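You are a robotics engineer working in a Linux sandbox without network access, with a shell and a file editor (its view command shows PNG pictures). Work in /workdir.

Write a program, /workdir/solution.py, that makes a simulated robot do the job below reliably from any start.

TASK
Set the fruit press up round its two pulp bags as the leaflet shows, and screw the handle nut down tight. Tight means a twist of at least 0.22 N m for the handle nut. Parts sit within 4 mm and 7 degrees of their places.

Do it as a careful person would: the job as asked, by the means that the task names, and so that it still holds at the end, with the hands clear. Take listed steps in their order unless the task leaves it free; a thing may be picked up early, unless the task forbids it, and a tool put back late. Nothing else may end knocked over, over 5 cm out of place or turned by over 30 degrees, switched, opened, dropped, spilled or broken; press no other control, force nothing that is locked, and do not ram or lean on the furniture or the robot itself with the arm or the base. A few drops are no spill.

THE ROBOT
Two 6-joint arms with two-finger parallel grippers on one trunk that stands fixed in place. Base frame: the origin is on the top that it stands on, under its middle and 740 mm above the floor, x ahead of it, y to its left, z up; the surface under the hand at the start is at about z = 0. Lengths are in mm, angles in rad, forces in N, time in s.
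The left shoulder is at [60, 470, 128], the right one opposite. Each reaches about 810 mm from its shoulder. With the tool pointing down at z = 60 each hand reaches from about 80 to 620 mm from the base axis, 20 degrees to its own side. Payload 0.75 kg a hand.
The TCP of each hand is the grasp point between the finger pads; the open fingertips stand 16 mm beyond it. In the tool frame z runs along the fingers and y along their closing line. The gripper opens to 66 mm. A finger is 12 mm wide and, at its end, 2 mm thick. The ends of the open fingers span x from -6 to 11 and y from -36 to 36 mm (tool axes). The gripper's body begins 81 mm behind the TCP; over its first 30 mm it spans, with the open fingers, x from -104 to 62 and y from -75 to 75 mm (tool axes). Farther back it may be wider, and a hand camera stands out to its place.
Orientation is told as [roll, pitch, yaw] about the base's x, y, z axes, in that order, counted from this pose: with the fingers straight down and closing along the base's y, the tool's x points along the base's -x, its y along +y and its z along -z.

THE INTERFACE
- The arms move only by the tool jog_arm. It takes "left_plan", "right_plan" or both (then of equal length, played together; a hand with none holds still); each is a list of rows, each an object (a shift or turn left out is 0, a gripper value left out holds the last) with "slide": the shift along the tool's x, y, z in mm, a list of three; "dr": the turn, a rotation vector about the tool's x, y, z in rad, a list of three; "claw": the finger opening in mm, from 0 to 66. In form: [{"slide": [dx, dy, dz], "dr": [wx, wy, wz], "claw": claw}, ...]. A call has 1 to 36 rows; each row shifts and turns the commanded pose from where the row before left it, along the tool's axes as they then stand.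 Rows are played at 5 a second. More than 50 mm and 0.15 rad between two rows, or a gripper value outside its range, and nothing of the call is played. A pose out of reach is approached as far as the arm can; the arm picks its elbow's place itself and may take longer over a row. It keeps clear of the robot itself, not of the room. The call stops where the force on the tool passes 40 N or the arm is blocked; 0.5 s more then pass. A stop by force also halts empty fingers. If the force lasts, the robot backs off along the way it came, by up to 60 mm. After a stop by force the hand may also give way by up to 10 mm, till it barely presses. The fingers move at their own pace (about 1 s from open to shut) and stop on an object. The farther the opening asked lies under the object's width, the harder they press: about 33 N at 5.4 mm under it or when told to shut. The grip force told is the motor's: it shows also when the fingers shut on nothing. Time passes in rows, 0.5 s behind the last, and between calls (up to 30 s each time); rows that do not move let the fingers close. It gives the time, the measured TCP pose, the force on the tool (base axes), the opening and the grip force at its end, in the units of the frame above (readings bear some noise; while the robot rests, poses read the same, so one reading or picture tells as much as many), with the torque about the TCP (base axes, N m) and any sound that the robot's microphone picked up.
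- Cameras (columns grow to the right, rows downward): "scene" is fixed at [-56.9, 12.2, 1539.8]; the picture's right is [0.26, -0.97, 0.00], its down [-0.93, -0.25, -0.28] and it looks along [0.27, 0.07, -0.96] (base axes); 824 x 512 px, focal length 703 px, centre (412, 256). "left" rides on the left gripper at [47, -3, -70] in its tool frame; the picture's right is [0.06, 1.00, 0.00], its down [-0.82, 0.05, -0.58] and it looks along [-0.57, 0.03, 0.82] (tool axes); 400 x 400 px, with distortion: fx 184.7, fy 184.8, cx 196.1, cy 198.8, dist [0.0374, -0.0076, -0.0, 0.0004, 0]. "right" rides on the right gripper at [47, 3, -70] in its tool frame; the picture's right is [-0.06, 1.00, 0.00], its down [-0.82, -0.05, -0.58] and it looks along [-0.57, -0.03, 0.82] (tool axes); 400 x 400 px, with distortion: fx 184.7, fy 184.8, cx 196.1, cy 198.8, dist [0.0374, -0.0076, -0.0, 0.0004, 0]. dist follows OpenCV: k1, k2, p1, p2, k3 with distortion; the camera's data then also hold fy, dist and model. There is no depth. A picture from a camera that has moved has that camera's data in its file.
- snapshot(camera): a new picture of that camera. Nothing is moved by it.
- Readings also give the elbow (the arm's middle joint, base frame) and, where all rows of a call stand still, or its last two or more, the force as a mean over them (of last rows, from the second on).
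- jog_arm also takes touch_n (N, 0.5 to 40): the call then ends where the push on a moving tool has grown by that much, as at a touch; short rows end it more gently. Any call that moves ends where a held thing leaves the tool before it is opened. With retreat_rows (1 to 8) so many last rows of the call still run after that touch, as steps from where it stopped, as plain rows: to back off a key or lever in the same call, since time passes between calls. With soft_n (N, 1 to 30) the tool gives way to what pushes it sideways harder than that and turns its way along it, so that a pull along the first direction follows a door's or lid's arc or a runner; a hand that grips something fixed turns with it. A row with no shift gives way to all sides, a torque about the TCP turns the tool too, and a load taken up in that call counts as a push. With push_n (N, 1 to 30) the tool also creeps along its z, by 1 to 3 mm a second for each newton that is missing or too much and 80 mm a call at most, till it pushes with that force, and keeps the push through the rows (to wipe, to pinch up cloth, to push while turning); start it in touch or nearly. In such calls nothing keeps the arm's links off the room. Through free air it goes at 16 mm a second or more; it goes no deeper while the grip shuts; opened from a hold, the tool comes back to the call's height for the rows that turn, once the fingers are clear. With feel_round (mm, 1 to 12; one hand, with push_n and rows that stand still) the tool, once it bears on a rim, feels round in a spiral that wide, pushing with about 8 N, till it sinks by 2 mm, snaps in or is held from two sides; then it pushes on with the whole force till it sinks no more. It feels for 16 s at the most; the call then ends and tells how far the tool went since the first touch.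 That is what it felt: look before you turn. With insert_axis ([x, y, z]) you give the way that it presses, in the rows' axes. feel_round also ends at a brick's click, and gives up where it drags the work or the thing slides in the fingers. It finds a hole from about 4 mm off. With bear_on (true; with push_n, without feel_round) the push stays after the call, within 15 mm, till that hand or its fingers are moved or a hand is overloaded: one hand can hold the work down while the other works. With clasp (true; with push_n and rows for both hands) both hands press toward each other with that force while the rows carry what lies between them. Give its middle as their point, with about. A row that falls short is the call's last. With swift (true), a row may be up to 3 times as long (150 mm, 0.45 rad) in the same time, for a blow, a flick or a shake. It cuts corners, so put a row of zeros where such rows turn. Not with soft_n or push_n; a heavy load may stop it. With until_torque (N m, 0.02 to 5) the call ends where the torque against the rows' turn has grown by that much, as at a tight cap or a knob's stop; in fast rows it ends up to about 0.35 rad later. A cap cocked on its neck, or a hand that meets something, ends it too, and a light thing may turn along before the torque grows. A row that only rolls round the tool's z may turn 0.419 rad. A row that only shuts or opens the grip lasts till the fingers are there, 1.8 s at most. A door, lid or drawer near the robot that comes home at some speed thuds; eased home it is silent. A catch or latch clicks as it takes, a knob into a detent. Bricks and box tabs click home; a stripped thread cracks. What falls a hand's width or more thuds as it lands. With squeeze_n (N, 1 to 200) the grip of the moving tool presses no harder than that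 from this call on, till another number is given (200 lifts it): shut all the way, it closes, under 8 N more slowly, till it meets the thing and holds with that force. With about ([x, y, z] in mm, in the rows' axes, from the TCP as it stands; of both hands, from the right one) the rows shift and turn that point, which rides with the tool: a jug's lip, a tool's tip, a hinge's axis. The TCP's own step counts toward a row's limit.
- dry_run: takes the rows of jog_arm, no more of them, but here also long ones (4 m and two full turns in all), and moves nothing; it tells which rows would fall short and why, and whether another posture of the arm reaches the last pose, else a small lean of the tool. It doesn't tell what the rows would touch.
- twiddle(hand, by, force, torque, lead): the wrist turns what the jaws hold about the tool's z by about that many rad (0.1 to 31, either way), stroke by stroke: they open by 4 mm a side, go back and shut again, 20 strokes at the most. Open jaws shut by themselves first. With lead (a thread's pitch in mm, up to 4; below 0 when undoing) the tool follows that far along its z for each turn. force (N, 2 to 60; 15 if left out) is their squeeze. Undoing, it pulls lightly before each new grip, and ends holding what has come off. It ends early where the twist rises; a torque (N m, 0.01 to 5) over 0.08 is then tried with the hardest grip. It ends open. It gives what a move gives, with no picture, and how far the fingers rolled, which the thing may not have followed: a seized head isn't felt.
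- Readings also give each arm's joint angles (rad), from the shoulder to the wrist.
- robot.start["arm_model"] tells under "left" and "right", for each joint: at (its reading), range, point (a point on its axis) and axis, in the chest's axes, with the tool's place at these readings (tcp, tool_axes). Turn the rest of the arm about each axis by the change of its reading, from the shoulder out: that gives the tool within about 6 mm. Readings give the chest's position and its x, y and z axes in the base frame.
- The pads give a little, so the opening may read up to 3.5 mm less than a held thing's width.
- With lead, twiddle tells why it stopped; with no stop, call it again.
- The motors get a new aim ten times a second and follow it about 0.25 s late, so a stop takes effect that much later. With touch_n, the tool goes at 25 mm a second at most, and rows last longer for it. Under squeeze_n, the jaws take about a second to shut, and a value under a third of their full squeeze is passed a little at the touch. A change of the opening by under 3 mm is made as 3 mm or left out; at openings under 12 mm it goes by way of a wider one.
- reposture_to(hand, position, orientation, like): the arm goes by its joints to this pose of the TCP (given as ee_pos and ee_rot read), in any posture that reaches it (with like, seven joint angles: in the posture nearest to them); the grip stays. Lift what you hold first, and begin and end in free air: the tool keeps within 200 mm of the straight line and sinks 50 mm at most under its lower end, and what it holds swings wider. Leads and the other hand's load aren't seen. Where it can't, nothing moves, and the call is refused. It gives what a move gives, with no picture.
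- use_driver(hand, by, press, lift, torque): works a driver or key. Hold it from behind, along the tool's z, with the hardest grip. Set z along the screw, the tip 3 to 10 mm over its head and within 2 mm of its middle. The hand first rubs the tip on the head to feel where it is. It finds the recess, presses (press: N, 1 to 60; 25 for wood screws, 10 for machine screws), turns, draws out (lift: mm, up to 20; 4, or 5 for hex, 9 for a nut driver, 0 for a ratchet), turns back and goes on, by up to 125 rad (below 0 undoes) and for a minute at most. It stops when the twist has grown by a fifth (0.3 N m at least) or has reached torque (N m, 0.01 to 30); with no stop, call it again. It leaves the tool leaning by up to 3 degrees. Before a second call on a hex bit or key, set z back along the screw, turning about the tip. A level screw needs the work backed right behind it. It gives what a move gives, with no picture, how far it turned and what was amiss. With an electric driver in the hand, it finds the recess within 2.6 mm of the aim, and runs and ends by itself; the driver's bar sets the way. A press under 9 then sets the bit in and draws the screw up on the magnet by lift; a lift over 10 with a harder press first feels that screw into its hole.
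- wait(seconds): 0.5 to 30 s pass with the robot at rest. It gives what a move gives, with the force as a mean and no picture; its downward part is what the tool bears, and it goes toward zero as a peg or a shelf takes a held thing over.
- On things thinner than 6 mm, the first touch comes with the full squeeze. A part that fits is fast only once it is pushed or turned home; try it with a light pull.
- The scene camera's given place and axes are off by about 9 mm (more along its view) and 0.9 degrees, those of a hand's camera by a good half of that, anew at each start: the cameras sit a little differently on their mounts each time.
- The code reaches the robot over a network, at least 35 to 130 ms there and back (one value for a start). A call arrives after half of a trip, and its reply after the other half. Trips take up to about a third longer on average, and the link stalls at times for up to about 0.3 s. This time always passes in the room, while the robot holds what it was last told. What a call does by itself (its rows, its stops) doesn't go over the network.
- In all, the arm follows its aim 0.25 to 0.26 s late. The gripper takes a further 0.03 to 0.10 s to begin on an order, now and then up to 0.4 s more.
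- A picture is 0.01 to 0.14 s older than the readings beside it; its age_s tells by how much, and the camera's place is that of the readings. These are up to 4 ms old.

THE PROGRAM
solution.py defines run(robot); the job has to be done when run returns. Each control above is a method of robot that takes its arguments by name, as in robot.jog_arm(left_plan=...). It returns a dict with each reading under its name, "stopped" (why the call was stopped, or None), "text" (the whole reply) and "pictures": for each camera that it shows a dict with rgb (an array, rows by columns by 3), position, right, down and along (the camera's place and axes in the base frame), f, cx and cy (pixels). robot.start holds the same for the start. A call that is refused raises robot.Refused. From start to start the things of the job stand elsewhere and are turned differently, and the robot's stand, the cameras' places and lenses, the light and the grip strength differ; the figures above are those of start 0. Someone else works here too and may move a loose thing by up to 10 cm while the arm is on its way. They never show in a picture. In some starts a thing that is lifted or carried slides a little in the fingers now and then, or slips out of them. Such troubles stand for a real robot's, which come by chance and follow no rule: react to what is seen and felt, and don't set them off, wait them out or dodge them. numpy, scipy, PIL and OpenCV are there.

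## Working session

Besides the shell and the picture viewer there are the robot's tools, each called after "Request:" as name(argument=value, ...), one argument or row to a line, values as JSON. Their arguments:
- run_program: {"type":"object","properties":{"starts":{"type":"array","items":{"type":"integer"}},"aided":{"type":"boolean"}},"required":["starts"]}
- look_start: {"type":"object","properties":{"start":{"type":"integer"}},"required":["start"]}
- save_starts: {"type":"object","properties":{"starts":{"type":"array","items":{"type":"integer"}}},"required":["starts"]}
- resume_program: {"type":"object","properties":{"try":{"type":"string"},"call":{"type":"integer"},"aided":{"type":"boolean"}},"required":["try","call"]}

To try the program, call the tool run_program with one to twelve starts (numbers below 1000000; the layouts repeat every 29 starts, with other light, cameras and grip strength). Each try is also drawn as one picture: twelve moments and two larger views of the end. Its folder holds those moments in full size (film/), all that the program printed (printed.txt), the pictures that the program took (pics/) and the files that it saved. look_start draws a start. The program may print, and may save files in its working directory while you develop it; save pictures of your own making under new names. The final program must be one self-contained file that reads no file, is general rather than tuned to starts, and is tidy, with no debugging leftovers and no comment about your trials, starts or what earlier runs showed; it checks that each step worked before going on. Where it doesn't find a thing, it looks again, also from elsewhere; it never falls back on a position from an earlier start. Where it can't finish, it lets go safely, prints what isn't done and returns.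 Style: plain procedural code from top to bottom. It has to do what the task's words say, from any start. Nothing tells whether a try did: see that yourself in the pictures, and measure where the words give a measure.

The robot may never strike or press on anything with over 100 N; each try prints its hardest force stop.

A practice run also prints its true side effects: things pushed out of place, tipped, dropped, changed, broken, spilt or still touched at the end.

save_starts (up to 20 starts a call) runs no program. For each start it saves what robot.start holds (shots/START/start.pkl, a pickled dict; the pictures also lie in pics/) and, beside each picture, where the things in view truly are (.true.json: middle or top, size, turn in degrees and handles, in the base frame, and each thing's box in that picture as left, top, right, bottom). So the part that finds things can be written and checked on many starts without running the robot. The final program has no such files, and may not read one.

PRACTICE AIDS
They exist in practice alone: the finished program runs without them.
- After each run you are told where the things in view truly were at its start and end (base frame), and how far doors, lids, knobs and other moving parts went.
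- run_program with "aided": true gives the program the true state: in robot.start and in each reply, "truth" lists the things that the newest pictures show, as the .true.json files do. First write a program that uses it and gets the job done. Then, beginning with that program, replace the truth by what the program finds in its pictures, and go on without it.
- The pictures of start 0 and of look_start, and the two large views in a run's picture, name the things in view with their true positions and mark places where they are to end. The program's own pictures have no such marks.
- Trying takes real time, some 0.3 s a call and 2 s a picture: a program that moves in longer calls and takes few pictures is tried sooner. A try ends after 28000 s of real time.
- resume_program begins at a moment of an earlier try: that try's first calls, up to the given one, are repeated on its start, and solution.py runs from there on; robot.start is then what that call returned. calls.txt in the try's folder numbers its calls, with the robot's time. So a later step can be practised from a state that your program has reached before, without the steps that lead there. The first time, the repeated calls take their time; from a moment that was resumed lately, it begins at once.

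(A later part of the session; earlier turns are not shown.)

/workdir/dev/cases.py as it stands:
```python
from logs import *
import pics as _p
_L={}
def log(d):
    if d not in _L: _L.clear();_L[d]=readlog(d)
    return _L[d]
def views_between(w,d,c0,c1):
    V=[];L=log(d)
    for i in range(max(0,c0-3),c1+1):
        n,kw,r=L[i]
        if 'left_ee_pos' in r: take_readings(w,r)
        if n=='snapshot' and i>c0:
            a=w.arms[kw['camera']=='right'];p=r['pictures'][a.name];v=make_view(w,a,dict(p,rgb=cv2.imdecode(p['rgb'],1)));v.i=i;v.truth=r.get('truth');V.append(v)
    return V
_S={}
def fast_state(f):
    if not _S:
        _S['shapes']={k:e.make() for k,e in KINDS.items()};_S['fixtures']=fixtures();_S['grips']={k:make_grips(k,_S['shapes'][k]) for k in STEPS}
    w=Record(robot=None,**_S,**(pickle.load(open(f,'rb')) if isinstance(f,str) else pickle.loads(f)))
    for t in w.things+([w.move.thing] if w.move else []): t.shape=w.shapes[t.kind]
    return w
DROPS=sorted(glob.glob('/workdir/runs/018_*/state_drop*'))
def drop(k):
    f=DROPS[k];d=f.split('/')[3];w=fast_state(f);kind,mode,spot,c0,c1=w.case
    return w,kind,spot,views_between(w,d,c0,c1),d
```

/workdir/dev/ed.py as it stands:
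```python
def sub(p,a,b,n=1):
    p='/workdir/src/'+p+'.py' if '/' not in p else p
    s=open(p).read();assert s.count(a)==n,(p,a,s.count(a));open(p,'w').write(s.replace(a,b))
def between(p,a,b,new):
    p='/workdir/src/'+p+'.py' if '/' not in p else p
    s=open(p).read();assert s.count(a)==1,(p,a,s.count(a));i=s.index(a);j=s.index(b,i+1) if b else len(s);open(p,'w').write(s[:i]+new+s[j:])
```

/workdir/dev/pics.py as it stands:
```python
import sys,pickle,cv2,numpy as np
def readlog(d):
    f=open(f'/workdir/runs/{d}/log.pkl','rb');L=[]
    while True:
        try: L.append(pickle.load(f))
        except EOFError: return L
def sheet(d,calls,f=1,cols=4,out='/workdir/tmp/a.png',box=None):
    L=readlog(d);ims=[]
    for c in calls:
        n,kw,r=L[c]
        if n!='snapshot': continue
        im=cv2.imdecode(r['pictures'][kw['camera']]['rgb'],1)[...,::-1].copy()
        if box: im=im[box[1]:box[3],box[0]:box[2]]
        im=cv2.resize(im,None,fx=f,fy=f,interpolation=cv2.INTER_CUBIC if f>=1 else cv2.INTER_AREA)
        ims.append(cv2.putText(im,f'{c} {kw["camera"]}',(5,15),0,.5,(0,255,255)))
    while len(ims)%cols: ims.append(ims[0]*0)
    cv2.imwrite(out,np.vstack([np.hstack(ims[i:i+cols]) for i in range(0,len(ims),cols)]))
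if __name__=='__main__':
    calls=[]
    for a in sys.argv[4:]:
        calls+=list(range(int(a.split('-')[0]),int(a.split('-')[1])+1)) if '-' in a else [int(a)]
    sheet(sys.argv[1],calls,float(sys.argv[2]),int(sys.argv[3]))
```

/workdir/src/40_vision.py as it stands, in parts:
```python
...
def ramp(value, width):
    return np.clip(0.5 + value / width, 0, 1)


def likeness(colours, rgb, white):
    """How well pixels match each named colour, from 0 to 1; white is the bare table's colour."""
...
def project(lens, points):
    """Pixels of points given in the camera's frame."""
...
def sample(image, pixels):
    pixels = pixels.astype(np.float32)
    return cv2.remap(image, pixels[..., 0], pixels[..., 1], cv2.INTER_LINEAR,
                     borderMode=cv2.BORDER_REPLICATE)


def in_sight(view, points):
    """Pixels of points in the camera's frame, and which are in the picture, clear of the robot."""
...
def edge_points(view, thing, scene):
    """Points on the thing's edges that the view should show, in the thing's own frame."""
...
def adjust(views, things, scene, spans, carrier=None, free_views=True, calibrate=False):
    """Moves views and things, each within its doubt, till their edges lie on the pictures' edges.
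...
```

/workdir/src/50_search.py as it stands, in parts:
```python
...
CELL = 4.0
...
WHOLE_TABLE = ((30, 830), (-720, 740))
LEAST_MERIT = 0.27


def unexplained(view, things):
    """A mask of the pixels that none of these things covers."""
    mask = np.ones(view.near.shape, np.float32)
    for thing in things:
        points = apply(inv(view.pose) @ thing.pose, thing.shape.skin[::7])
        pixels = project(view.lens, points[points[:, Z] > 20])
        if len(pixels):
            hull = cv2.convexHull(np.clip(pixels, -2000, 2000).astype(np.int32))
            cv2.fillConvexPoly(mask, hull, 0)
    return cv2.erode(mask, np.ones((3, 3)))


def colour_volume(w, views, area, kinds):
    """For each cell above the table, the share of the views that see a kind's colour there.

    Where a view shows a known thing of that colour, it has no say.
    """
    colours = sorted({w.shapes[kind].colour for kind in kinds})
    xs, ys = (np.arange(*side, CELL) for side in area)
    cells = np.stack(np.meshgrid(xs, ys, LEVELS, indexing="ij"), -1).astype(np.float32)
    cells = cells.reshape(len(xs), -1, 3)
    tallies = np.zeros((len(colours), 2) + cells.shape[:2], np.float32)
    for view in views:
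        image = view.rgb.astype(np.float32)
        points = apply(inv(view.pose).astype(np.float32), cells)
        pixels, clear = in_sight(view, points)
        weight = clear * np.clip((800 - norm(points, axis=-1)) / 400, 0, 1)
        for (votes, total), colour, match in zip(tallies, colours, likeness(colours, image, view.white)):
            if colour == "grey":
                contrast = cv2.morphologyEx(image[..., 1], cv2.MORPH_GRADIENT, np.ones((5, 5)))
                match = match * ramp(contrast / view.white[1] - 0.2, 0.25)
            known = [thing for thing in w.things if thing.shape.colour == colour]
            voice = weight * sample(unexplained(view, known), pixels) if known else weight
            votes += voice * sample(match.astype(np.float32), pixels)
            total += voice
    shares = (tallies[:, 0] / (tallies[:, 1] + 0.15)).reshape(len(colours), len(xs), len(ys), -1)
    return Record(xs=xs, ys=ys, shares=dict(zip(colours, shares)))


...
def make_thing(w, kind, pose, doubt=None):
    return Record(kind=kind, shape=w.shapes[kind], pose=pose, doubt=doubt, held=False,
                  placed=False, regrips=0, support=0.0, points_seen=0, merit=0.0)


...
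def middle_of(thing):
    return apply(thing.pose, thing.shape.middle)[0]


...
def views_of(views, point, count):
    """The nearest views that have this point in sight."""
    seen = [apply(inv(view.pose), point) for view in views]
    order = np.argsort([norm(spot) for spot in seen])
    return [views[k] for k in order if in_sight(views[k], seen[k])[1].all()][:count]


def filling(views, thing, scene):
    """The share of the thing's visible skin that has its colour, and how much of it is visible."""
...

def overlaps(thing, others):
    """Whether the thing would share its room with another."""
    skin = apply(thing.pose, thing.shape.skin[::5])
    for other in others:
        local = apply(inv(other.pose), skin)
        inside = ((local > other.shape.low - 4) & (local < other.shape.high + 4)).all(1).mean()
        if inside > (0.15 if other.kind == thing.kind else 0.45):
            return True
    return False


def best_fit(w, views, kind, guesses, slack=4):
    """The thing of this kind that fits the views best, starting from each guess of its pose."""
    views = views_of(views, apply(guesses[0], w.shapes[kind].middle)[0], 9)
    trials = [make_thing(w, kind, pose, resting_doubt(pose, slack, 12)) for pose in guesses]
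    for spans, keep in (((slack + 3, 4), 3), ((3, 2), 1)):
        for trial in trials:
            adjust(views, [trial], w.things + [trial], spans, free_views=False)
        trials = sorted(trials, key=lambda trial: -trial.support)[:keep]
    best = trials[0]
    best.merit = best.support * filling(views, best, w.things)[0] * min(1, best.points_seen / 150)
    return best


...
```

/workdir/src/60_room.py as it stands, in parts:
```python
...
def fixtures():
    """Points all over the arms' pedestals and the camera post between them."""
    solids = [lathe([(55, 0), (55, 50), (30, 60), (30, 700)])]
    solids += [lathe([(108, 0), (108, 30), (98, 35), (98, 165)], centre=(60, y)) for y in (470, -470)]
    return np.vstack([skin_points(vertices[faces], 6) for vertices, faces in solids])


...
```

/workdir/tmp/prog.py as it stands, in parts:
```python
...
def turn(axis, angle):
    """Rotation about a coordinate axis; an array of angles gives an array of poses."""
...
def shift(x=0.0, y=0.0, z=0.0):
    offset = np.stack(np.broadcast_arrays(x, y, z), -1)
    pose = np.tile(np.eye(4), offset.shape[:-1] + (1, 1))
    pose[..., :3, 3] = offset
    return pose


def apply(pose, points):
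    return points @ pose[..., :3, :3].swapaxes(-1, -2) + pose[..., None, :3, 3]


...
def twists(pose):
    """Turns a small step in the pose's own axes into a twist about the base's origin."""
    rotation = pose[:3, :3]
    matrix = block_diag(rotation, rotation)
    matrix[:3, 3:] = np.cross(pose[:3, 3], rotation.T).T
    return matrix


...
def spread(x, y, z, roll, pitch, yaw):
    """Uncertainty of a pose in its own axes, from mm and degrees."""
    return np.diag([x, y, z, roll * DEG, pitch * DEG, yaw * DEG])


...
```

View /workdir/tmp/a.png

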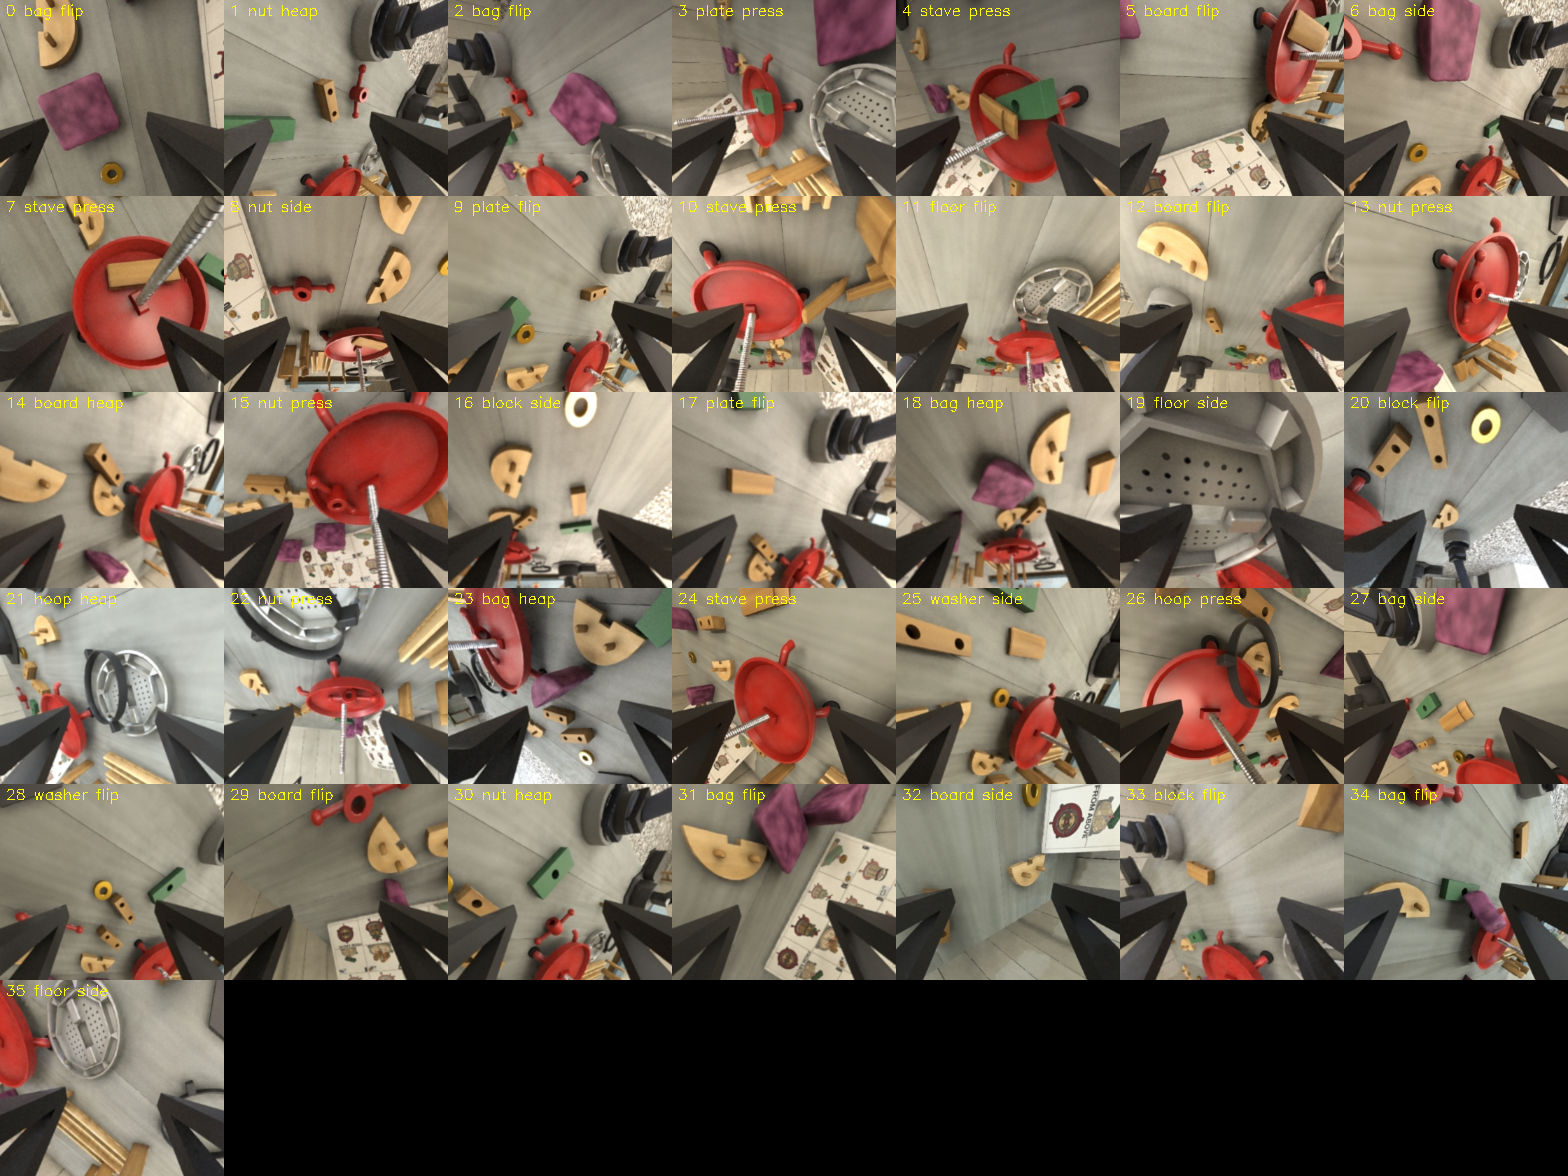

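```bash
cd /workdir && python -c "import numpy,scipy,cv2;print(numpy.__version__,scipy.__version__,cv2.__version__)"; cat > src/55_fallen.py <<'E'


# ---------------------------------------------------------------- finding things that have fallen

def evidence(w, views, colour, area):
    """For each cell over the area, how strongly the views speak for an unknown thing of this colour."""
    axes = [np.arange(*side, CELL) for side in (*area, (-CELL, 275))]
    cells = np.stack(np.meshgrid(*axes, indexing="ij"), -1).astype(np.float32)
    votes, voices = np.zeros((2,) + cells.shape[:3], np.float32)
    for view in views:
        depth = depth_of(view, w.things)
        alike = depth_of(view, [thing for thing in w.things if thing.shape.colour == colour])
        match = likeness([colour], view.rgb.astype(np.float32), view.white)[0].astype(np.float32)
        match = np.maximum(match, cv2.dilate(match, np.ones((3, 3))) - 0.3)
        news = np.where(alike < np.minimum(depth + 5, NOTHING), 0.15, 1)
        if colour == "grey":
            news *= np.maximum(texture(view), cv2.dilate(depth, np.ones((7, 7))) < NOTHING)
        gain = (match * news - 1.5 * (1 - match)).astype(np.float32)
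        for rows in np.array_split(np.arange(len(cells)), len(cells) // 20):
            points = apply(inv(view.pose).astype(np.float32), cells[rows].reshape(len(rows), -1, 3))
            pixels, clear = in_sight(view, points)
            weight = (clear * (points[..., Z] < sample(depth, pixels) + 8)
                      * np.clip((800 - points[..., Z]) / 400, 0, 1)).reshape(votes[rows].shape)
            votes[rows] += weight * sample(gain, pixels).reshape(weight.shape)
            voices[rows] += weight
    volume = Record(values=np.pad((votes / (voices + 1.5))[1:-1, 1:-1, 1:-1], 1, constant_values=-2),
                    origin=cells[0, 0, 0])
    known = np.vstack([w.fixtures] + [apply(thing.pose, thing.shape.skin) for thing in w.things])
    np.minimum.at(volume.values, cell_index(volume, known), -0.3)
    return volume


def cell_index(volume, points):
    index = ((points - volume.origin) / CELL + 0.5).astype(int)
    return tuple(np.moveaxis(np.clip(index, 0, np.array(volume.values.shape) - 1), -1, 0))


def likely_poses(volume, shape, count):
    """Poses of any kind in which the shape fills the volume's best cells, by a random climb."""
    random, size = np.random.default_rng(0), 12000
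    points = random.choice(shape.skin, 90) - shape.middle
    odds = np.clip(volume.values.ravel().astype(float), 1e-3, None) ** 5
    seeds = np.unravel_index(random.choice(len(odds), size, p=odds / odds.sum()), volume.values.shape)
    poses = shift(*(volume.origin + CELL * np.transpose(seeds)).T)
    poses[:, :3, :3] = Rotation.from_quat(random.normal(size=(size, 4))).as_matrix()
    poses = poses @ shift(*-random.choice(points, size).T)
    scores = volume.values[cell_index(volume, apply(poses, points))].mean(1)
    for keep, rounds, step in ((3000, 8, 9), (1000, 20, 6), (400, 40, 3), (200, 40, 1.5)):
        best = np.argsort(-scores)[:keep]
        poses, scores = poses[best], scores[best]
        for _ in range(rounds):
            nudge = random.normal(size=(keep, 6)) * step * (random.random((keep, 6)) < 0.45)
            trials = shift(*nudge.T[:3])
            trials[:, :3, :3] = Rotation.from_rotvec(nudge[:, 3:] * 2 / shape.radius).as_matrix()
            trials = poses @ trials
            gains = volume.values[cell_index(volume, apply(trials, points))].mean(1)
            poses[gains > scores], scores = trials[gains > scores], np.maximum(gains, scores)
    chosen, skin = [], cKDTree(shape.skin - shape.middle)
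    for pose in poses[np.argsort(-scores)][:(scores > 0.05).sum()]:
        if all(skin.query(apply(inv(other) @ pose, points))[0].max() > 9 for other in chosen):
            chosen.append(pose)
        if len(chosen) == count:
            break
    return [pose @ shift(*-shape.middle) for pose in chosen]


def flips(shape, pose):
    """The pose, and the same turned over about each of its axes."""
    middle = shift(*shape.middle)
    return pose @ middle @ [np.eye(4), *(turn(axis, np.pi) for axis in (X, Y, Z))] @ inv(middle)


def free_fit(w, views, kind, pose):
    """The thing fitted to the views from this pose on, with freedom to tilt and rise."""
    thing = make_thing(w, kind, pose)
    views = views_of(views, middle_of(thing), 8)
    for spans in ((6, 4), (3, 2)):
        thing.doubt = twists(shift(*thing.shape.middle)) @ spread(3, 3, 3, 5, 5, 5)
        adjust(views, [thing], w.things + [thing], spans, free_views=False)
    thing.merit = merit_of(w, views, thing)
    return thing


def discover_fallen(w, views, area, kind):
    """The best fit for one more thing of this kind, whichever way it lies, or None."""
    shape = w.shapes[kind]
    poses = likely_poses(evidence(w, views, shape.colour, area), shape, 8)
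    fits = sorted((free_fit(w, views, kind, pose) for pose in poses), key=lambda fit: -fit.merit)
    fits += [free_fit(w, views, kind, pose) for fit in fits[:3] for pose in flips(shape, fit.pose)]
    return max(fits, key=lambda fit: fit.merit, default=None)
E
cat > tmp/e2.py <<'E'
import sys;sys.path.insert(0,'dev')
from ed import *
between('50_search','def unexplained(','def colour_volume(','''def depth_of(view, things):
    """For each pixel, how far the nearest of these things is; they come out a little too wide."""
    depth = np.full(np.array(view.near.shape) // 2, NOTHING, np.float32)
    for thing in things:
        points = apply(inv(view.pose) @ thing.pose, thing.shape.skin)
        pixels = (project(view.lens, points) + 0.5) / 2
        inside = ((pixels >= 0) & (pixels < depth.shape[::-1])).all(1) & (points[:, Z] > 20)
        np.minimum.at(depth, tuple(pixels[inside].astype(int).T[::-1]), points[inside, Z].astype(np.float32))
    return cv2.erode(depth, np.ones((3, 3))).repeat(2, 0).repeat(2, 1)


def texture(view):
    """How busy the picture is round each pixel, from 0 to 1."""
    contrast = cv2.morphologyEx(view.rgb[..., 1], cv2.MORPH_GRADIENT, np.ones((5, 5)))
    return ramp(contrast / view.white[1] - 0.2, 0.25)


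''')
sub('50_search','''                contrast = cv2.morphologyEx(image[..., 1], cv2.MORPH_GRADIENT, np.ones((5, 5)))
                match = match * ramp(contrast / view.white[1] - 0.2, 0.25)
            known = [thing for thing in w.things if thing.shape.colour == colour]
            voice = weight * sample(unexplained(view, known), pixels) if known else weight
''','''                match = match * texture(view)
            known = depth_of(view, [thing for thing in w.things if thing.shape.colour == colour])
            voice = weight * (sample(cv2.dilate(known, np.ones((3, 3))), pixels) >= NOTHING)
''')
sub('50_search','LEAST_MERIT = 0.27\n','LEAST_MERIT = 0.27\nNOTHING = 5000.0\n')
sub('50_search','''    best = trials[0]
    best.merit = best.support * filling(views, best, w.things)[0] * min(1, best.points_seen / 150)
    return best
''','''    trials[0].merit = merit_of(w, views, trials[0])
    return trials[0]
''')
sub('50_search','def overlaps(thing','''def merit_of(w, views, thing):
    """How well a fitted thing agrees with the views in edges and colour, from 0 to 1."""
    return thing.support * filling(views, thing, w.things)[0] * min(1, thing.points_seen / 150)


def overlaps(thing''')
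E
python tmp/e2.py; cat > tmp/y6.py <<'E'
import sys;sys.path.insert(0,'dev')
from cases import *
ims=[]
for k in ([int(a) for a in sys.argv[1:]] or range(len(DROPS))):
    w,kind,spot,V,d=drop(k)
    w.fixtures=fixtures()
    t=time.time()
    area=[(a-200,a+200) for a in spot[:2]]
    th=discover_fallen(w,V,area,kind)
    if th is None: print(k,kind,None);continue
    m=middle_of(th)
    print(k,kind,'merit %.2f sup %.2f n %d'%(th.merit,th.support,th.points_seen),m.round(),'up',th.pose[2,:3].round(2),'low %.1f'%apply(th.pose,th.shape.skin)[:,2].min(),'%.0fs'%(time.time()-t),flush=True)
    for v in views_of(V,m,2):
        c=project(v.lens,apply(inv(v.pose),m))[0].clip(70,330).astype(int)
        im=v.rgb[...,::-1].copy();p=edge_points(v,th,w.things+[th])
        for u in project(v.lens,apply(inv(v.pose)@th.pose,p.points)): im[int(u[1]+.5),int(u[0]+.5)]=(255,255,0)
        ims.append(cv2.putText(im[c[1]-70:c[1]+70,c[0]-70:c[0]+70].copy(),f'{k} {kind} {th.merit:.2f}',(2,12),0,.4,(0,255,255)))
while len(ims)%12: ims.append(ims[0]*0)
cv2.imwrite('tmp/a.png',np.vstack([np.hstack(ims[i:i+12]) for i in range(0,len(ims),12)]))
E
python tmp/y6.py
```

```text
2.3.5 1.16.1 4.12.0
0 bag merit 0.75 sup 0.76 n 644 [ 402. -318.   19.] up [-0.99 -0.1  -0.01] low -1.0 1s
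1 nut merit 0.65 sup 0.65 n 752 [119.  32.  15.] up [ 0. -0.  1.] low -1.4 1s
2 bag merit 0.71 sup 0.72 n 599 [202. 223.  18.] up [-0.99 -0.11 -0.01] low -2.0 1s
3 plate merit 0.43 sup 0.47 n 708 [369. 104.  71.] up [-0.09 -0.19 -0.98] low 48.2 1s
4 stave merit 0.69 sup 0.72 n 837 [390.  50.  77.] up [ 0.95 -0.12  0.3 ] low 50.3 2s
5 board merit 0.73 sup 0.75 n 525 [589.  13.  23.] up [-0.05 -0.07  1.  ] low -1.0 1s
6 bag merit 0.67 sup 0.68 n 615 [  90. -176.   19.] up [-0.99 -0.1  -0.02] low -1.3 1s
7 stave merit 0.39 sup 0.43 n 773 [369.  62.  56.] up [-1.   -0.05  0.02] low 48.6 2s
8 nut merit 0.62 sup 0.62 n 615 [568. -89.  14.] up [-0.01  0.    1.  ] low -2.9 1s
9 plate merit 0.83 sup 0.84 n 472 [ 249. -266.   11.] up [0.01 0.   1.  ] low -0.6 1s
10 stave merit 0.69 sup 0.70 n 400 [515.  49.  37.] up [-0.75  0.01 -0.66] low -2.0 2s
11 floor merit 0.63 sup 0.63 n 3306 [337. 239.  12.] up [0.02 0.01 1.  ] low -1.3 2s
12 board merit 0.79 sup 0.83 n 888 [ 39. 141.  20.] up [-0.01  0.01  1.  ] low -0.1 1s
13 nut merit 0.44 sup 0.44 n 741 [343. -24.  67.] up [ 0.01  0.06 -1.  ] low 48.7 2s
14 board merit 0.71 sup 0.71 n 763 [360. -71.  20.] up [-0.01  0.01  1.  ] low -0.9 2s
15 nut merit 0.17 sup 0.17 n 736 [338.  90.  74.] up [-0.01  0.57 -0.82] low 50.4 2s
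16 block merit 0.73 sup 0.75 n 648 [ 149. -159.   12.] up [ 0.01 -1.   -0.01] low -0.3 1s
17 plate merit 0.79 sup 0.80 n 295 [  17. -219.   12.] up [ 0. -0. -1.] low 0.7 1s
18 bag merit 0.29 sup 0.32 n 614 [ 349. -185.   43.] up [ 0.96 -0.26 -0.07] low 7.6 1s
19 floor merit 0.33 sup 0.33 n 1521 [  5. 226. 105.] up [ 0.52 -0.46 -0.73] low 41.7 1s
20 block merit 0.83 sup 0.84 n 660 [ 193. -288.   17.] up [-0. -0. -1.] low -0.4 1s
21 hoop merit 0.50 sup 0.53 n 2455 [226. 123.  28.] up [-0.17  0.19  0.97] low 1.1 2s
22 nut merit 0.52 sup 0.52 n 625 [356.   5.  68.] up [-0.15 -0.99  0.02] low 50.2 2s
23 bag merit 0.82 sup 0.84 n 489 [ 319. -236.   46.] up [0.   0.01 1.  ] low -0.2 2s
24 stave merit 0.72 sup 0.72 n 942 [219.  -7.   6.] up [ 1.   -0.   -0.01] low -1.3 2s
25 washer merit 0.59 sup 0.69 n 354 [341. -40.   4.] up [-0.02  0.01 -1.  ] low -1.9 1s
26 hoop merit 0.41 sup 0.46 n 2231 [496.  22.  59.] up [ 0.37  0.31 -0.87] low 15.7 2s
27 bag merit 0.79 sup 0.82 n 628 [ 57. 122.  20.] up [-0.99  0.13 -0.  ] low -0.6 1s
28 washer merit 0.70 sup 0.79 n 389 [ 215. -252.    5.] up [0.   0.03 1.  ] low -1.2 1s
29 board merit 0.68 sup 0.71 n 1019 [ 411. -299.   20.] up [-0.  0.  1.] low -0.2 2s
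30 nut merit 0.68 sup 0.69 n 491 [260. -25.  18.] up [ 0.15 -0.99 -0.03] low -0.2 1s
31 bag merit 0.61 sup 0.62 n 460 [ 458. -221.   19.] up [-0.97  0.23 -0.  ] low -1.8 2s
32 board merit 0.78 sup 0.80 n 763 [ 564. -414.   20.] up [0.01 0.   1.  ] low -0.7 2s
33 block merit 0.81 sup 0.82 n 626 [116.  77.  12.] up [-0.   -1.    0.01] low -0.5 1s
34 bag merit 0.74 sup 0.75 n 660 [326. -48.  70.] up [0.48 0.18 0.86] low 12.7 1s
35 floor merit 0.60 sup 0.60 n 1042 [283. 270.  13.] up [ 0.02  0.01 -1.  ] low -0.9 2s
```

View /workdir/tmp/a.png

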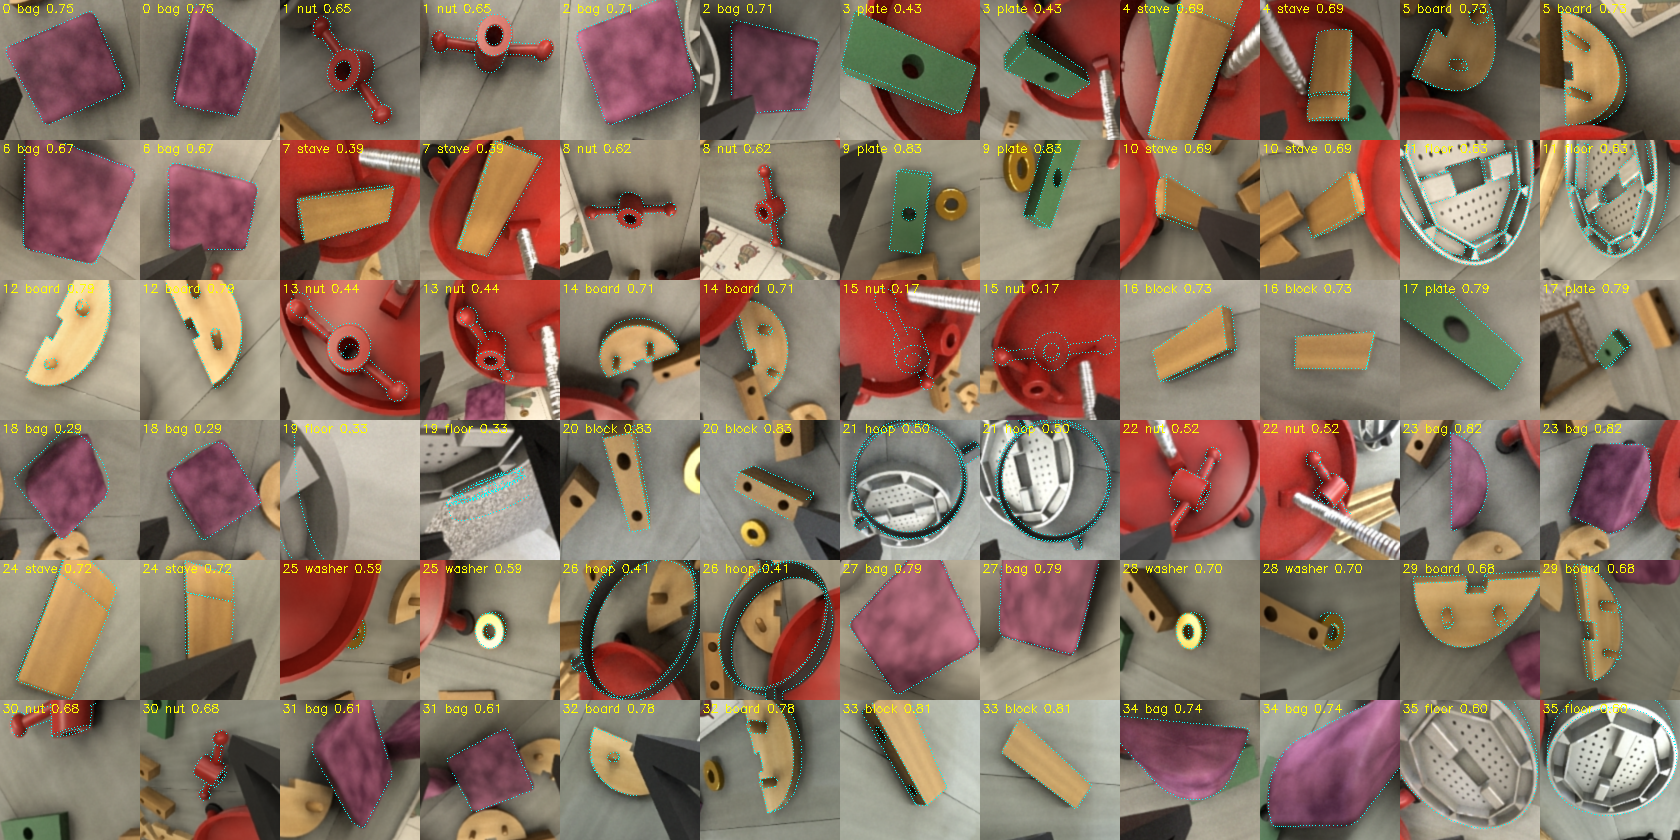

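```bash
cd /workdir; ls; wc -l src/*.py; ls runs | tail -50 | tr '\n' ' '; nproc
```

```text
bench
dev
pics
runs
shots
solution.py
src
start0
tmp
    81 src/10_geometry.py
    99 src/20_arms.py
   202 src/30_parts.py
   289 src/40_vision.py
   290 src/50_search.py
    90 src/55_fallen.py
   177 src/60_room.py
   147 src/70_motion.py
   343 src/80_plan.py
    92 src/85_survey.py
   199 src/90_handle.py
   108 src/95_nut.py
    93 src/99_run.py
  2210 total
009_start17 009_start2 009_start21 009_start5 009_start7 009_start9 010_start2 010_start9 011_start0 011_start1 011_start10 011_start11 011_start12 011_start13 011_start3 011_start4 011_start6 011_start8 012_start0 012_start3 012_start4 012_start6 013_start3 014_start14 014_start15 014_start3 014_start4 014_start6 015_start14 016_start14 017_start1 017_start16 017_start18 017_start19 017_start20 017_start22 017_start23 017_start24 017_start25 017_start26 017_start27 017_start28 018_start1 018_start12 018_start20 018_start23 018_start25 018_start27 018_start28 018_start9 2
```

```bash
cd /workdir; cat src/10_geometry.py src/20_arms.py src/30_parts.py
```

```text
"""Builds the fruit press round its two pulp bags and screws the handle nut down.

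The hand cameras find the parts and calibrate both arms on them. Each part is then looked at,
picked up, measured in the fingers, lowered to its place and looked at again.
Lengths are in mm and angles in rad; a pose is a 4 x 4 matrix in the base frame.
"""
from types import SimpleNamespace as Record

import cv2
import numpy as np
from numpy.linalg import inv, norm
from scipy.linalg import block_diag
from scipy.optimize import linear_sum_assignment
from scipy.sparse.csgraph import dijkstra
from scipy.spatial import cKDTree
from scipy.spatial.transform import Rotation

DEG = np.pi / 180
X, Y, Z = 0, 1, 2


# ---------------------------------------------------------------- poses

def turn(axis, angle):
    """Rotation about a coordinate axis; an array of angles gives an array of poses."""
    angle = np.asarray(angle, float)
    pose = np.tile(np.eye(4), angle.shape + (1, 1))
    i, j = (axis + 1) % 3, (axis + 2) % 3
    pose[..., i, i] = pose[..., j, j] = np.cos(angle)
    pose[..., j, i] = np.sin(angle)
    pose[..., i, j] = -np.sin(angle)
    return pose


def shift(x=0.0, y=0.0, z=0.0):
    offset = np.stack(np.broadcast_arrays(x, y, z), -1)
    pose = np.tile(np.eye(4), offset.shape[:-1] + (1, 1))
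    pose[..., :3, 3] = offset
    return pose


def apply(pose, points):
    return points @ pose[..., :3, :3].swapaxes(-1, -2) + pose[..., None, :3, 3]


def step_pose(step):
    """Pose from a shift and a rotation vector."""
    pose = shift(*step[:3])
    pose[:3, :3] = cv2.Rodrigues(np.array(step[3:], float))[0]
    return pose


def pose_step(pose):
    return np.r_[pose[:3, 3], Rotation.from_matrix(pose[:3, :3]).as_rotvec()]


def twists(pose):
    """Turns a small step in the pose's own axes into a twist about the base's origin."""
    rotation = pose[:3, :3]
    matrix = block_diag(rotation, rotation)
    matrix[:3, 3:] = np.cross(pose[:3, 3], rotation.T).T
    return matrix


def heading(pose):
    return np.arctan2(pose[Y, X], pose[X, X])


def wrap(angle):
    return (angle + np.pi) % (2 * np.pi) - np.pi


def unit(vectors):
    return vectors / (norm(vectors, axis=-1, keepdims=True) + 1e-12)


def spread(x, y, z, roll, pitch, yaw):
    """Uncertainty of a pose in its own axes, from mm and degrees."""
    return np.diag([x, y, z, roll * DEG, pitch * DEG, yaw * DEG])


# ---------------------------------------------------------------- the arms' geometry

UPPER_ARM, FOREARM, WRIST_TO_TCP = (59.55, 300.0), 300.0, 199.8
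JOINT_LOW = np.array([-2.6, -1.6, 0.42, -2.95, 0.27, -2.95])
JOINT_HIGH = np.array([2.6, 1.15, 2.9, 2.95, 2.1, 2.95])
FINGERS_DOWN = turn(Y, np.pi)
FLANGE = turn(Y, np.pi / 2)
WIDE_OPEN = 66.0


def links(arm, joints):
    """Poses of upper arm, forearm, wrist and tool when the motors read these angles."""
    q = np.moveaxis(joints + arm.offsets, -1, 0)
    upper = arm.stand @ turn(Z, arm.sense * q[0]) @ turn(Y, q[1])
    fore = upper @ shift(UPPER_ARM[0], 0, UPPER_ARM[1]) @ turn(Y, q[2] - np.pi / 2)
    wrist = fore @ shift(FOREARM) @ turn(X, arm.sense * q[3]) @ turn(Y, q[4])
    tool = wrist @ shift(WRIST_TO_TCP) @ turn(X, arm.sense * q[5]) @ FLANGE
    return upper, fore, wrist, tool


def tool_pose(arm, joints):
    return links(arm, joints)[3]


def solve_joints(arm, tool):
    """Motor angles for a tool pose, with the elbow up and the wrist bent forward."""
    tool = inv(arm.stand) @ tool
    wrist = tool[..., :3, 3] - WRIST_TO_TCP * tool[..., :3, Z]
    upper, crank = np.hypot(*UPPER_ARM), np.arctan2(*UPPER_ARM)
    cosine = ((wrist ** 2).sum(-1) - upper ** 2 - FOREARM ** 2) / (2 * upper * FOREARM)
    bend = np.arccos(np.clip(cosine, -1, 1))
    waist = np.arctan2(wrist[..., Y], wrist[..., X])
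    shoulder = (np.arctan2(norm(wrist[..., :2], axis=-1), wrist[..., Z]) - crank
                - np.arctan2(FOREARM * np.sin(bend), upper + FOREARM * np.cos(bend)))
    rest = turn(Y, np.pi / 2 - shoulder - bend - crank) @ turn(Z, -waist) @ tool @ FLANGE.T
    return np.stack([arm.sense * waist, shoulder, bend + crank,
                     arm.sense * np.arctan2(rest[..., Y, X], -rest[..., Z, X]),
                     np.arccos(np.clip(rest[..., X, X], -1, 1)),
                     arm.sense * np.arctan2(rest[..., X, Y], rest[..., X, Z])], -1) - arm.offsets


def reach(arm, tool):
    """Like solve_joints, but nan where a joint would leave its range."""
    joints = solve_joints(arm, tool)
    within = ((joints >= JOINT_LOW) & (joints <= JOINT_HIGH)).all(-1, keepdims=True)
    return np.where(within, joints, np.nan)


def joint_twists(arm, joints):
    upper, fore, wrist, _ = links(arm, joints)
    axes = np.array([arm.sense * arm.stand[:3, Z], upper[:3, Y], fore[:3, Y],
                     arm.sense * fore[:3, X], wrist[:3, Y], arm.sense * wrist[:3, X]])
    points = np.array([link[:3, 3] for link in (upper, upper, fore, wrist, wrist, wrist)])
    return np.c_[np.cross(points, axes), axes].T


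def shoulder_load(arm, joints, mass):
    """The torque in N m that the arm's weight and a load of so many kg put on the shoulder."""
    _, fore, wrist, tool = links(arm, joints)
    levers = [norm((link - arm.stand)[..., :2, 3], axis=-1) for link in (fore, wrist, tool)]
    return 0.00981 * sum(share * lever for share, lever in zip((0.99, 0.89, 0.38 + mass), levers))


def leaning(azimuth, tilt, roll=0.0):
    """A tool that points along the azimuth, tilted from straight down; camera below at roll 0."""
    return turn(Z, azimuth) @ turn(Y, -np.asarray(tilt)) @ FINGERS_DOWN @ turn(Z, roll)


def finger_section(z):
    """A finger's extent at this z of the tool: from and to along x, and outward from its pad."""
    return [np.interp(z, [-62, -42, -25, -4, 16], values) for values in (
        [-31, -23, -15.5, -8, -1], [31, 23, 17.3, 13.1, 9.1], [4, 4, 2, 0, 0],
        [27, 27, 19, 10, 1.5])]


def corners(xs, ys, zs):
    return np.array([(x, y, z) for x in xs for y in ys for z in zs], float)


HAND_BOXES = [((-32, 32), (-75, 75), (-112, -81)), ((-30, 30), (-35, 35), (-175, -112)),
              ((44, 62), (-12, 12), (-86, -62)), ((-110, -60), (-21, 21), (-135, -95)),
              ((-60, -30), (-15, 15), (-140, -110))]


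def arm_pieces(arm, joints, opening):
    """The arm as convex pieces, each given by its corners in the base frame."""
    upper, fore, _, tool = links(arm, joints)
    pieces = [corners(*box) for box in HAND_BOXES]
    for side in (1, -1):
        for span in ((16, -4), (-4, -25), (-25, -42), (-42, -66)):
            pieces.append(np.vstack([
                corners((low, high), side * (opening / 2 + np.array([inner, outer])), [z])
                for z, (low, high, inner, outer) in zip(span, map(finger_section, span))]))
    return [apply(tool, piece) for piece in pieces] + [
        apply(fore, corners((-30, 330), (-36, 36), (-28, 28))),
        apply(upper, corners((-30, 70), (-45, 45), (0, 330))),
        apply(arm.stand, corners((-100, 100), (-100, 100), (-128, 20)))]


# ---------------------------------------------------------------- the shapes of the things

def outline(points, z):
    return np.c_[np.array(points, float), np.full(len(points), float(z))]


def circle(radius, z, count=24, centre=(0, 0), start=0.0):
    angles = start + np.arange(count) * 2 * np.pi / count
    return outline(radius * np.c_[np.cos(angles), np.sin(angles)] + centre, z)


def oblong(half_x, half_y, z, centre=(0, 0)):
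    return outline(np.array([[1, 1], [-1, 1], [-1, -1], [1, -1]]) * (half_x, half_y) + centre, z)


def arc(radius, half_angle, count):
    angles = np.linspace(-half_angle, half_angle, count)
    return radius * np.c_[np.cos(angles), np.sin(angles)]


def loft(rings, hollow=False):
    """Vertices and triangles of the solid through these rings; a hollow one closes on itself."""
    count, levels = len(rings[0]), len(rings)
    here, ahead = np.arange(count), np.roll(np.arange(count), -1)
    faces = []
    for level in range(levels if hollow else levels - 1):
        low, high = level * count, (level + 1) % levels * count
        faces += [np.c_[low + here, low + ahead, high + ahead],
                  np.c_[low + here, high + ahead, high + here]]
    if not hollow:
        hub, top = np.full(count, levels * count), (levels - 1) * count
        faces += [np.c_[hub, ahead, here], np.c_[hub + 1, top + here, top + ahead]]
        rings = list(rings) + [rings[0].mean(0), rings[-1].mean(0)]
    return np.vstack(rings), np.vstack(faces)


def lathe(profile, count=24, centre=(0, 0), hollow=False, start=0.0):
    return loft([circle(radius, z, count, centre, start) for radius, z in profile], hollow)


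def box(half_x, half_y, low, high, centre=(0, 0)):
    return loft([oblong(half_x, half_y, z, centre) for z in (low, high)])


def moved(pose, solid):
    return apply(pose, solid[0]), solid[1]


def rod(start, end, radius):
    """A round bar between two points of the x-z plane."""
    run = np.subtract(end, start)
    return moved(shift(start[0], 0, start[1]) @ turn(Y, np.arctan2(*run)),
                 lathe([(radius, 0), (radius, norm(run))], 10))


def skin_points(triangles, spacing):
    """Points all over the triangles, about so far apart."""
    points = []
    for triangle in triangles:
        sides = norm(np.roll(triangle, 1, 0) - np.roll(triangle, 2, 0), axis=1)
        apex, first, second = np.roll(triangle, -sides.argmin(), 0)
        across = np.linspace(first, second, int(2 * sides.min() / spacing) + 2)
        along = np.linspace(0, 1, int(2 * sides.max() / spacing) + 2)[:, None, None]
        points.append((apex + along * (across - apex)).reshape(-1, 3))
    points = np.vstack(points)
    cells = np.round(points / spacing).astype(int) @ [1 << 24, 1 << 12, 1]
    return points[np.unique(cells, return_index=True)[1]]


def make_shape(colour, solids, marks=(), crease=0.85, spacing=2.5):
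    """Faces, edges and skin of a thing; marks are outlines drawn on faces that look up."""
    triangles, edges = [], []
    for vertices, faces in solids:
        corner = vertices[faces]
        normals = unit(np.cross(corner[:, 1] - corner[:, 0], corner[:, 2] - corner[:, 0]))
        ends = np.vstack([faces[:, [0, 1]], faces[:, [1, 2]], faces[:, [2, 0]]])
        order = np.argsort(ends.min(1) * len(vertices) + ends.max(1), kind="stable")
        one, other = normals[order[0::2] % len(faces)], normals[order[1::2] % len(faces)]
        edge = np.concatenate([vertices[ends[order[0::2]]], one[:, None], other[:, None]], 1)
        edges.append(edge[(one * other).sum(1) < 0.9999])
        triangles.append(corner)
    for mark in marks:
        up = np.tile([0, 0, 1.0], (len(mark), 1))
        edges.append(np.stack([mark, np.roll(mark, -1, 0), up, up], 1))
    triangles, edges = np.vstack(triangles), np.vstack(edges)
    bend = (edges[:, 2] * edges[:, 3]).sum(1)
    skin = skin_points(triangles, spacing)
    low, high = triangles.min((0, 1)), triangles.max((0, 1))
    return Record(colour=colour, triangles=triangles, edges=edges, drawn=bend > 0.9999,
                  sharp=(bend < crease) | (bend > 0.9999), skin=skin, low=low, high=high,
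                  middle=(low + high) / 2, radius=norm(skin - (low + high) / 2, axis=1).max())


SPINDLE = [(7.5, 56), (7.5, 245), (5.2, 253)]
RACK_FLOOR = 8.0


def spindle_shape():
    return make_shape("grey", [lathe(SPINDLE, 12)], crease=0.75)


def base_shape():
    solids = [lathe([(102.5, 38.1), (112, 67.1), (106.9, 67.1), (99.1, 49)], 48),
              lathe(SPINDLE, 12), box(10, 20, 49, 56.2), rod((-105, 44.5), (-132, 39), 6.8)]
    for leg in turn(Z, np.arange(3) * 120 * DEG):
        solids += [moved(leg, lathe([(16, 0), (16, 5.5)], 16, (112.6, 0))),
                   moved(leg, rod((114.7, 6), (89.4, 42), 9))]
    return make_shape("red", solids, crease=0.75)


def floor_shape():
    octagon = [(apothem / np.cos(np.pi / 8), z)
               for apothem, z in ((59.5, 6), (58, 21.8), (55.35, 21.8), (55.35, 6))]
    wedge = loft([outline([(63.7, -tip), (74.4, -heel), (74.4, heel), (63.7, tip)], z)
                  for tip, heel, z in ((3.07, 7.35, 6), (1.44, 5.83, 21.75))])
    solids = [lathe([(80, 0), (80, 24), (76, 24), (73.55, 6)], 48),
              lathe(octagon, 8, hollow=True, start=np.pi / 8)]
    solids += [moved(turn(Z, (k + 0.5) * np.pi / 4), wedge) for k in range(8)]
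    solids += [box(8.6, 15.2, 6, 16.5, (0, y)) for y in (-38.7, 38.7)]
    return make_shape("grey", solids, [oblong(10.4, 20.6, 6.02)])


def stave_shape():
    return make_shape("wood", [loft([
        outline(np.r_[arc(radius, np.arcsin(21 / radius), 7), [(60, 21), (60, -21)]] - (66.5, 0), z)
        for radius, z in ((73, 0), (73, 94), (69.2, 94.01), (69.2, 112), (66, 120))])])


def bag_shape():
    return make_shape("purple", [loft([
        outline(arc(radius, np.arccos(flat / radius), 15) - (31, 0), z)
        for radius, flat, z in ((49.2, 12, 0), (51.7, 11.2, 6.5), (51.2, 11.2, 87.6),
                                (48.1, 12.1, 91.5))])], crease=-2)


def hoop_shape():
    ring = lathe([(72.8, 0), (72.8, 17.6), (70.8, 17.6), (70.8, 0)], 48, hollow=True)
    return make_shape("dark", [ring] + [box(5.5, 11, 0.8, 17.2, (0, y)) for y in (-82.5, 82.5)])


def board_shape():
    rim = arc(58.5, np.arccos(0.84 / 58.5), 19)
    stations = [0, 6, 12, 18]
    notch = np.c_[np.interp(range(19), stations, [0.84, 9.5, 9.5, 0.84]),
                  np.interp(range(19), stations, [-9.7, -9.7, 9.7, 9.7])]
    slab = loft([np.array([(*inner, 0), (*inner, 15.6), (*outer, 15.6), (*outer, 0)])
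                 for inner, outer in zip(notch, rim)])
    pegs = [lathe([(4.9, 15.6), (4.9, 36), (2.7, 40)], 12, (24, y)) for y in (-26, 26)]
    return make_shape("wood", [moved(shift(-29.5), solid) for solid in [slab] + pegs], crease=0.8)


def block_shape():
    return make_shape("wood", [box(41, 12, 0, 34)],
                      [circle(5.5, 34.01, 16, (x, 0)) for x in (-24, 24)])


def plate_shape():
    return make_shape("green", [box(20, 52, 0, 21.8)], [circle(8.6, 21.81, 16)])


def washer_shape():
    return make_shape("brass", [lathe([(20.6, 0), (20.6, 11), (9, 11), (9, 0)], hollow=True)])


def nut_shape():
    solids = [lathe([(17.5, 0), (17.5, 33.7), (8.3, 33.7), (8.3, 0)], hollow=True)]
    ball = [(9.2 * np.sin(a), 16 - 9.2 * np.cos(a)) for a in np.linspace(0.2, np.pi - 0.2, 7)]
    for side in (1, -1):
        solids += [rod((side * 15, 16), (side * 56, 16), 5), lathe(ball, 12, (side * 56, 0))]
    return make_shape("red", solids, crease=0.6)


def rack_shape():
    return make_shape("wood", [box(50, 144.9, 0, RACK_FLOOR)] + [
        box(4.2, 145, 0, 28.3, (x, 0)) for x in (-46.2, -22.2, 22.2, 46.2)], spacing=4)


def leaflet_shape():
    return make_shape("pale", [moved(turn(Y, 29.5 * DEG), box(1, 211, 1, 305))], spacing=6)


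# How to make each shape, how many there are, and after how many degrees it looks the same again.
KINDS = {kind: Record(make=make, count=count, period=period) for kind, make, count, period in (
    ("base", base_shape, 1, 360), ("rack", rack_shape, 1, 180), ("leaflet", leaflet_shape, 1, 360),
    ("floor", floor_shape, 1, 180), ("bag", bag_shape, 2, 360), ("hoop", hoop_shape, 1, 180),
    ("plate", plate_shape, 1, 180), ("washer", washer_shape, 1, 15), ("nut", nut_shape, 1, 180),
    ("stave", stave_shape, 8, 360), ("board", board_shape, 2, 360), ("block", block_shape, 2, 180),
    ("spindle", spindle_shape, 0, 15))}

MASSES = {"floor": 0.47, "bag": 0.32, "hoop": 0.2, "nut": 0.2}

# The ways in which things lie that have fallen over: an axis and the degrees turned about it.
FALLEN = {"stave": [(Y, -90), (Y, 90)]}


def stances(kind, shape):
    """The poses in which a thing rests on the table at the origin, the upright one first."""
    poses = [turn(axis, angle * DEG) @ shift(*-shape.middle) for axis, angle in FALLEN.get(kind, [])]
    return np.array([np.eye(4)] + [shift(z=-apply(pose, shape.skin)[:, Z].min()) @ pose
                                   for pose in poses])
```

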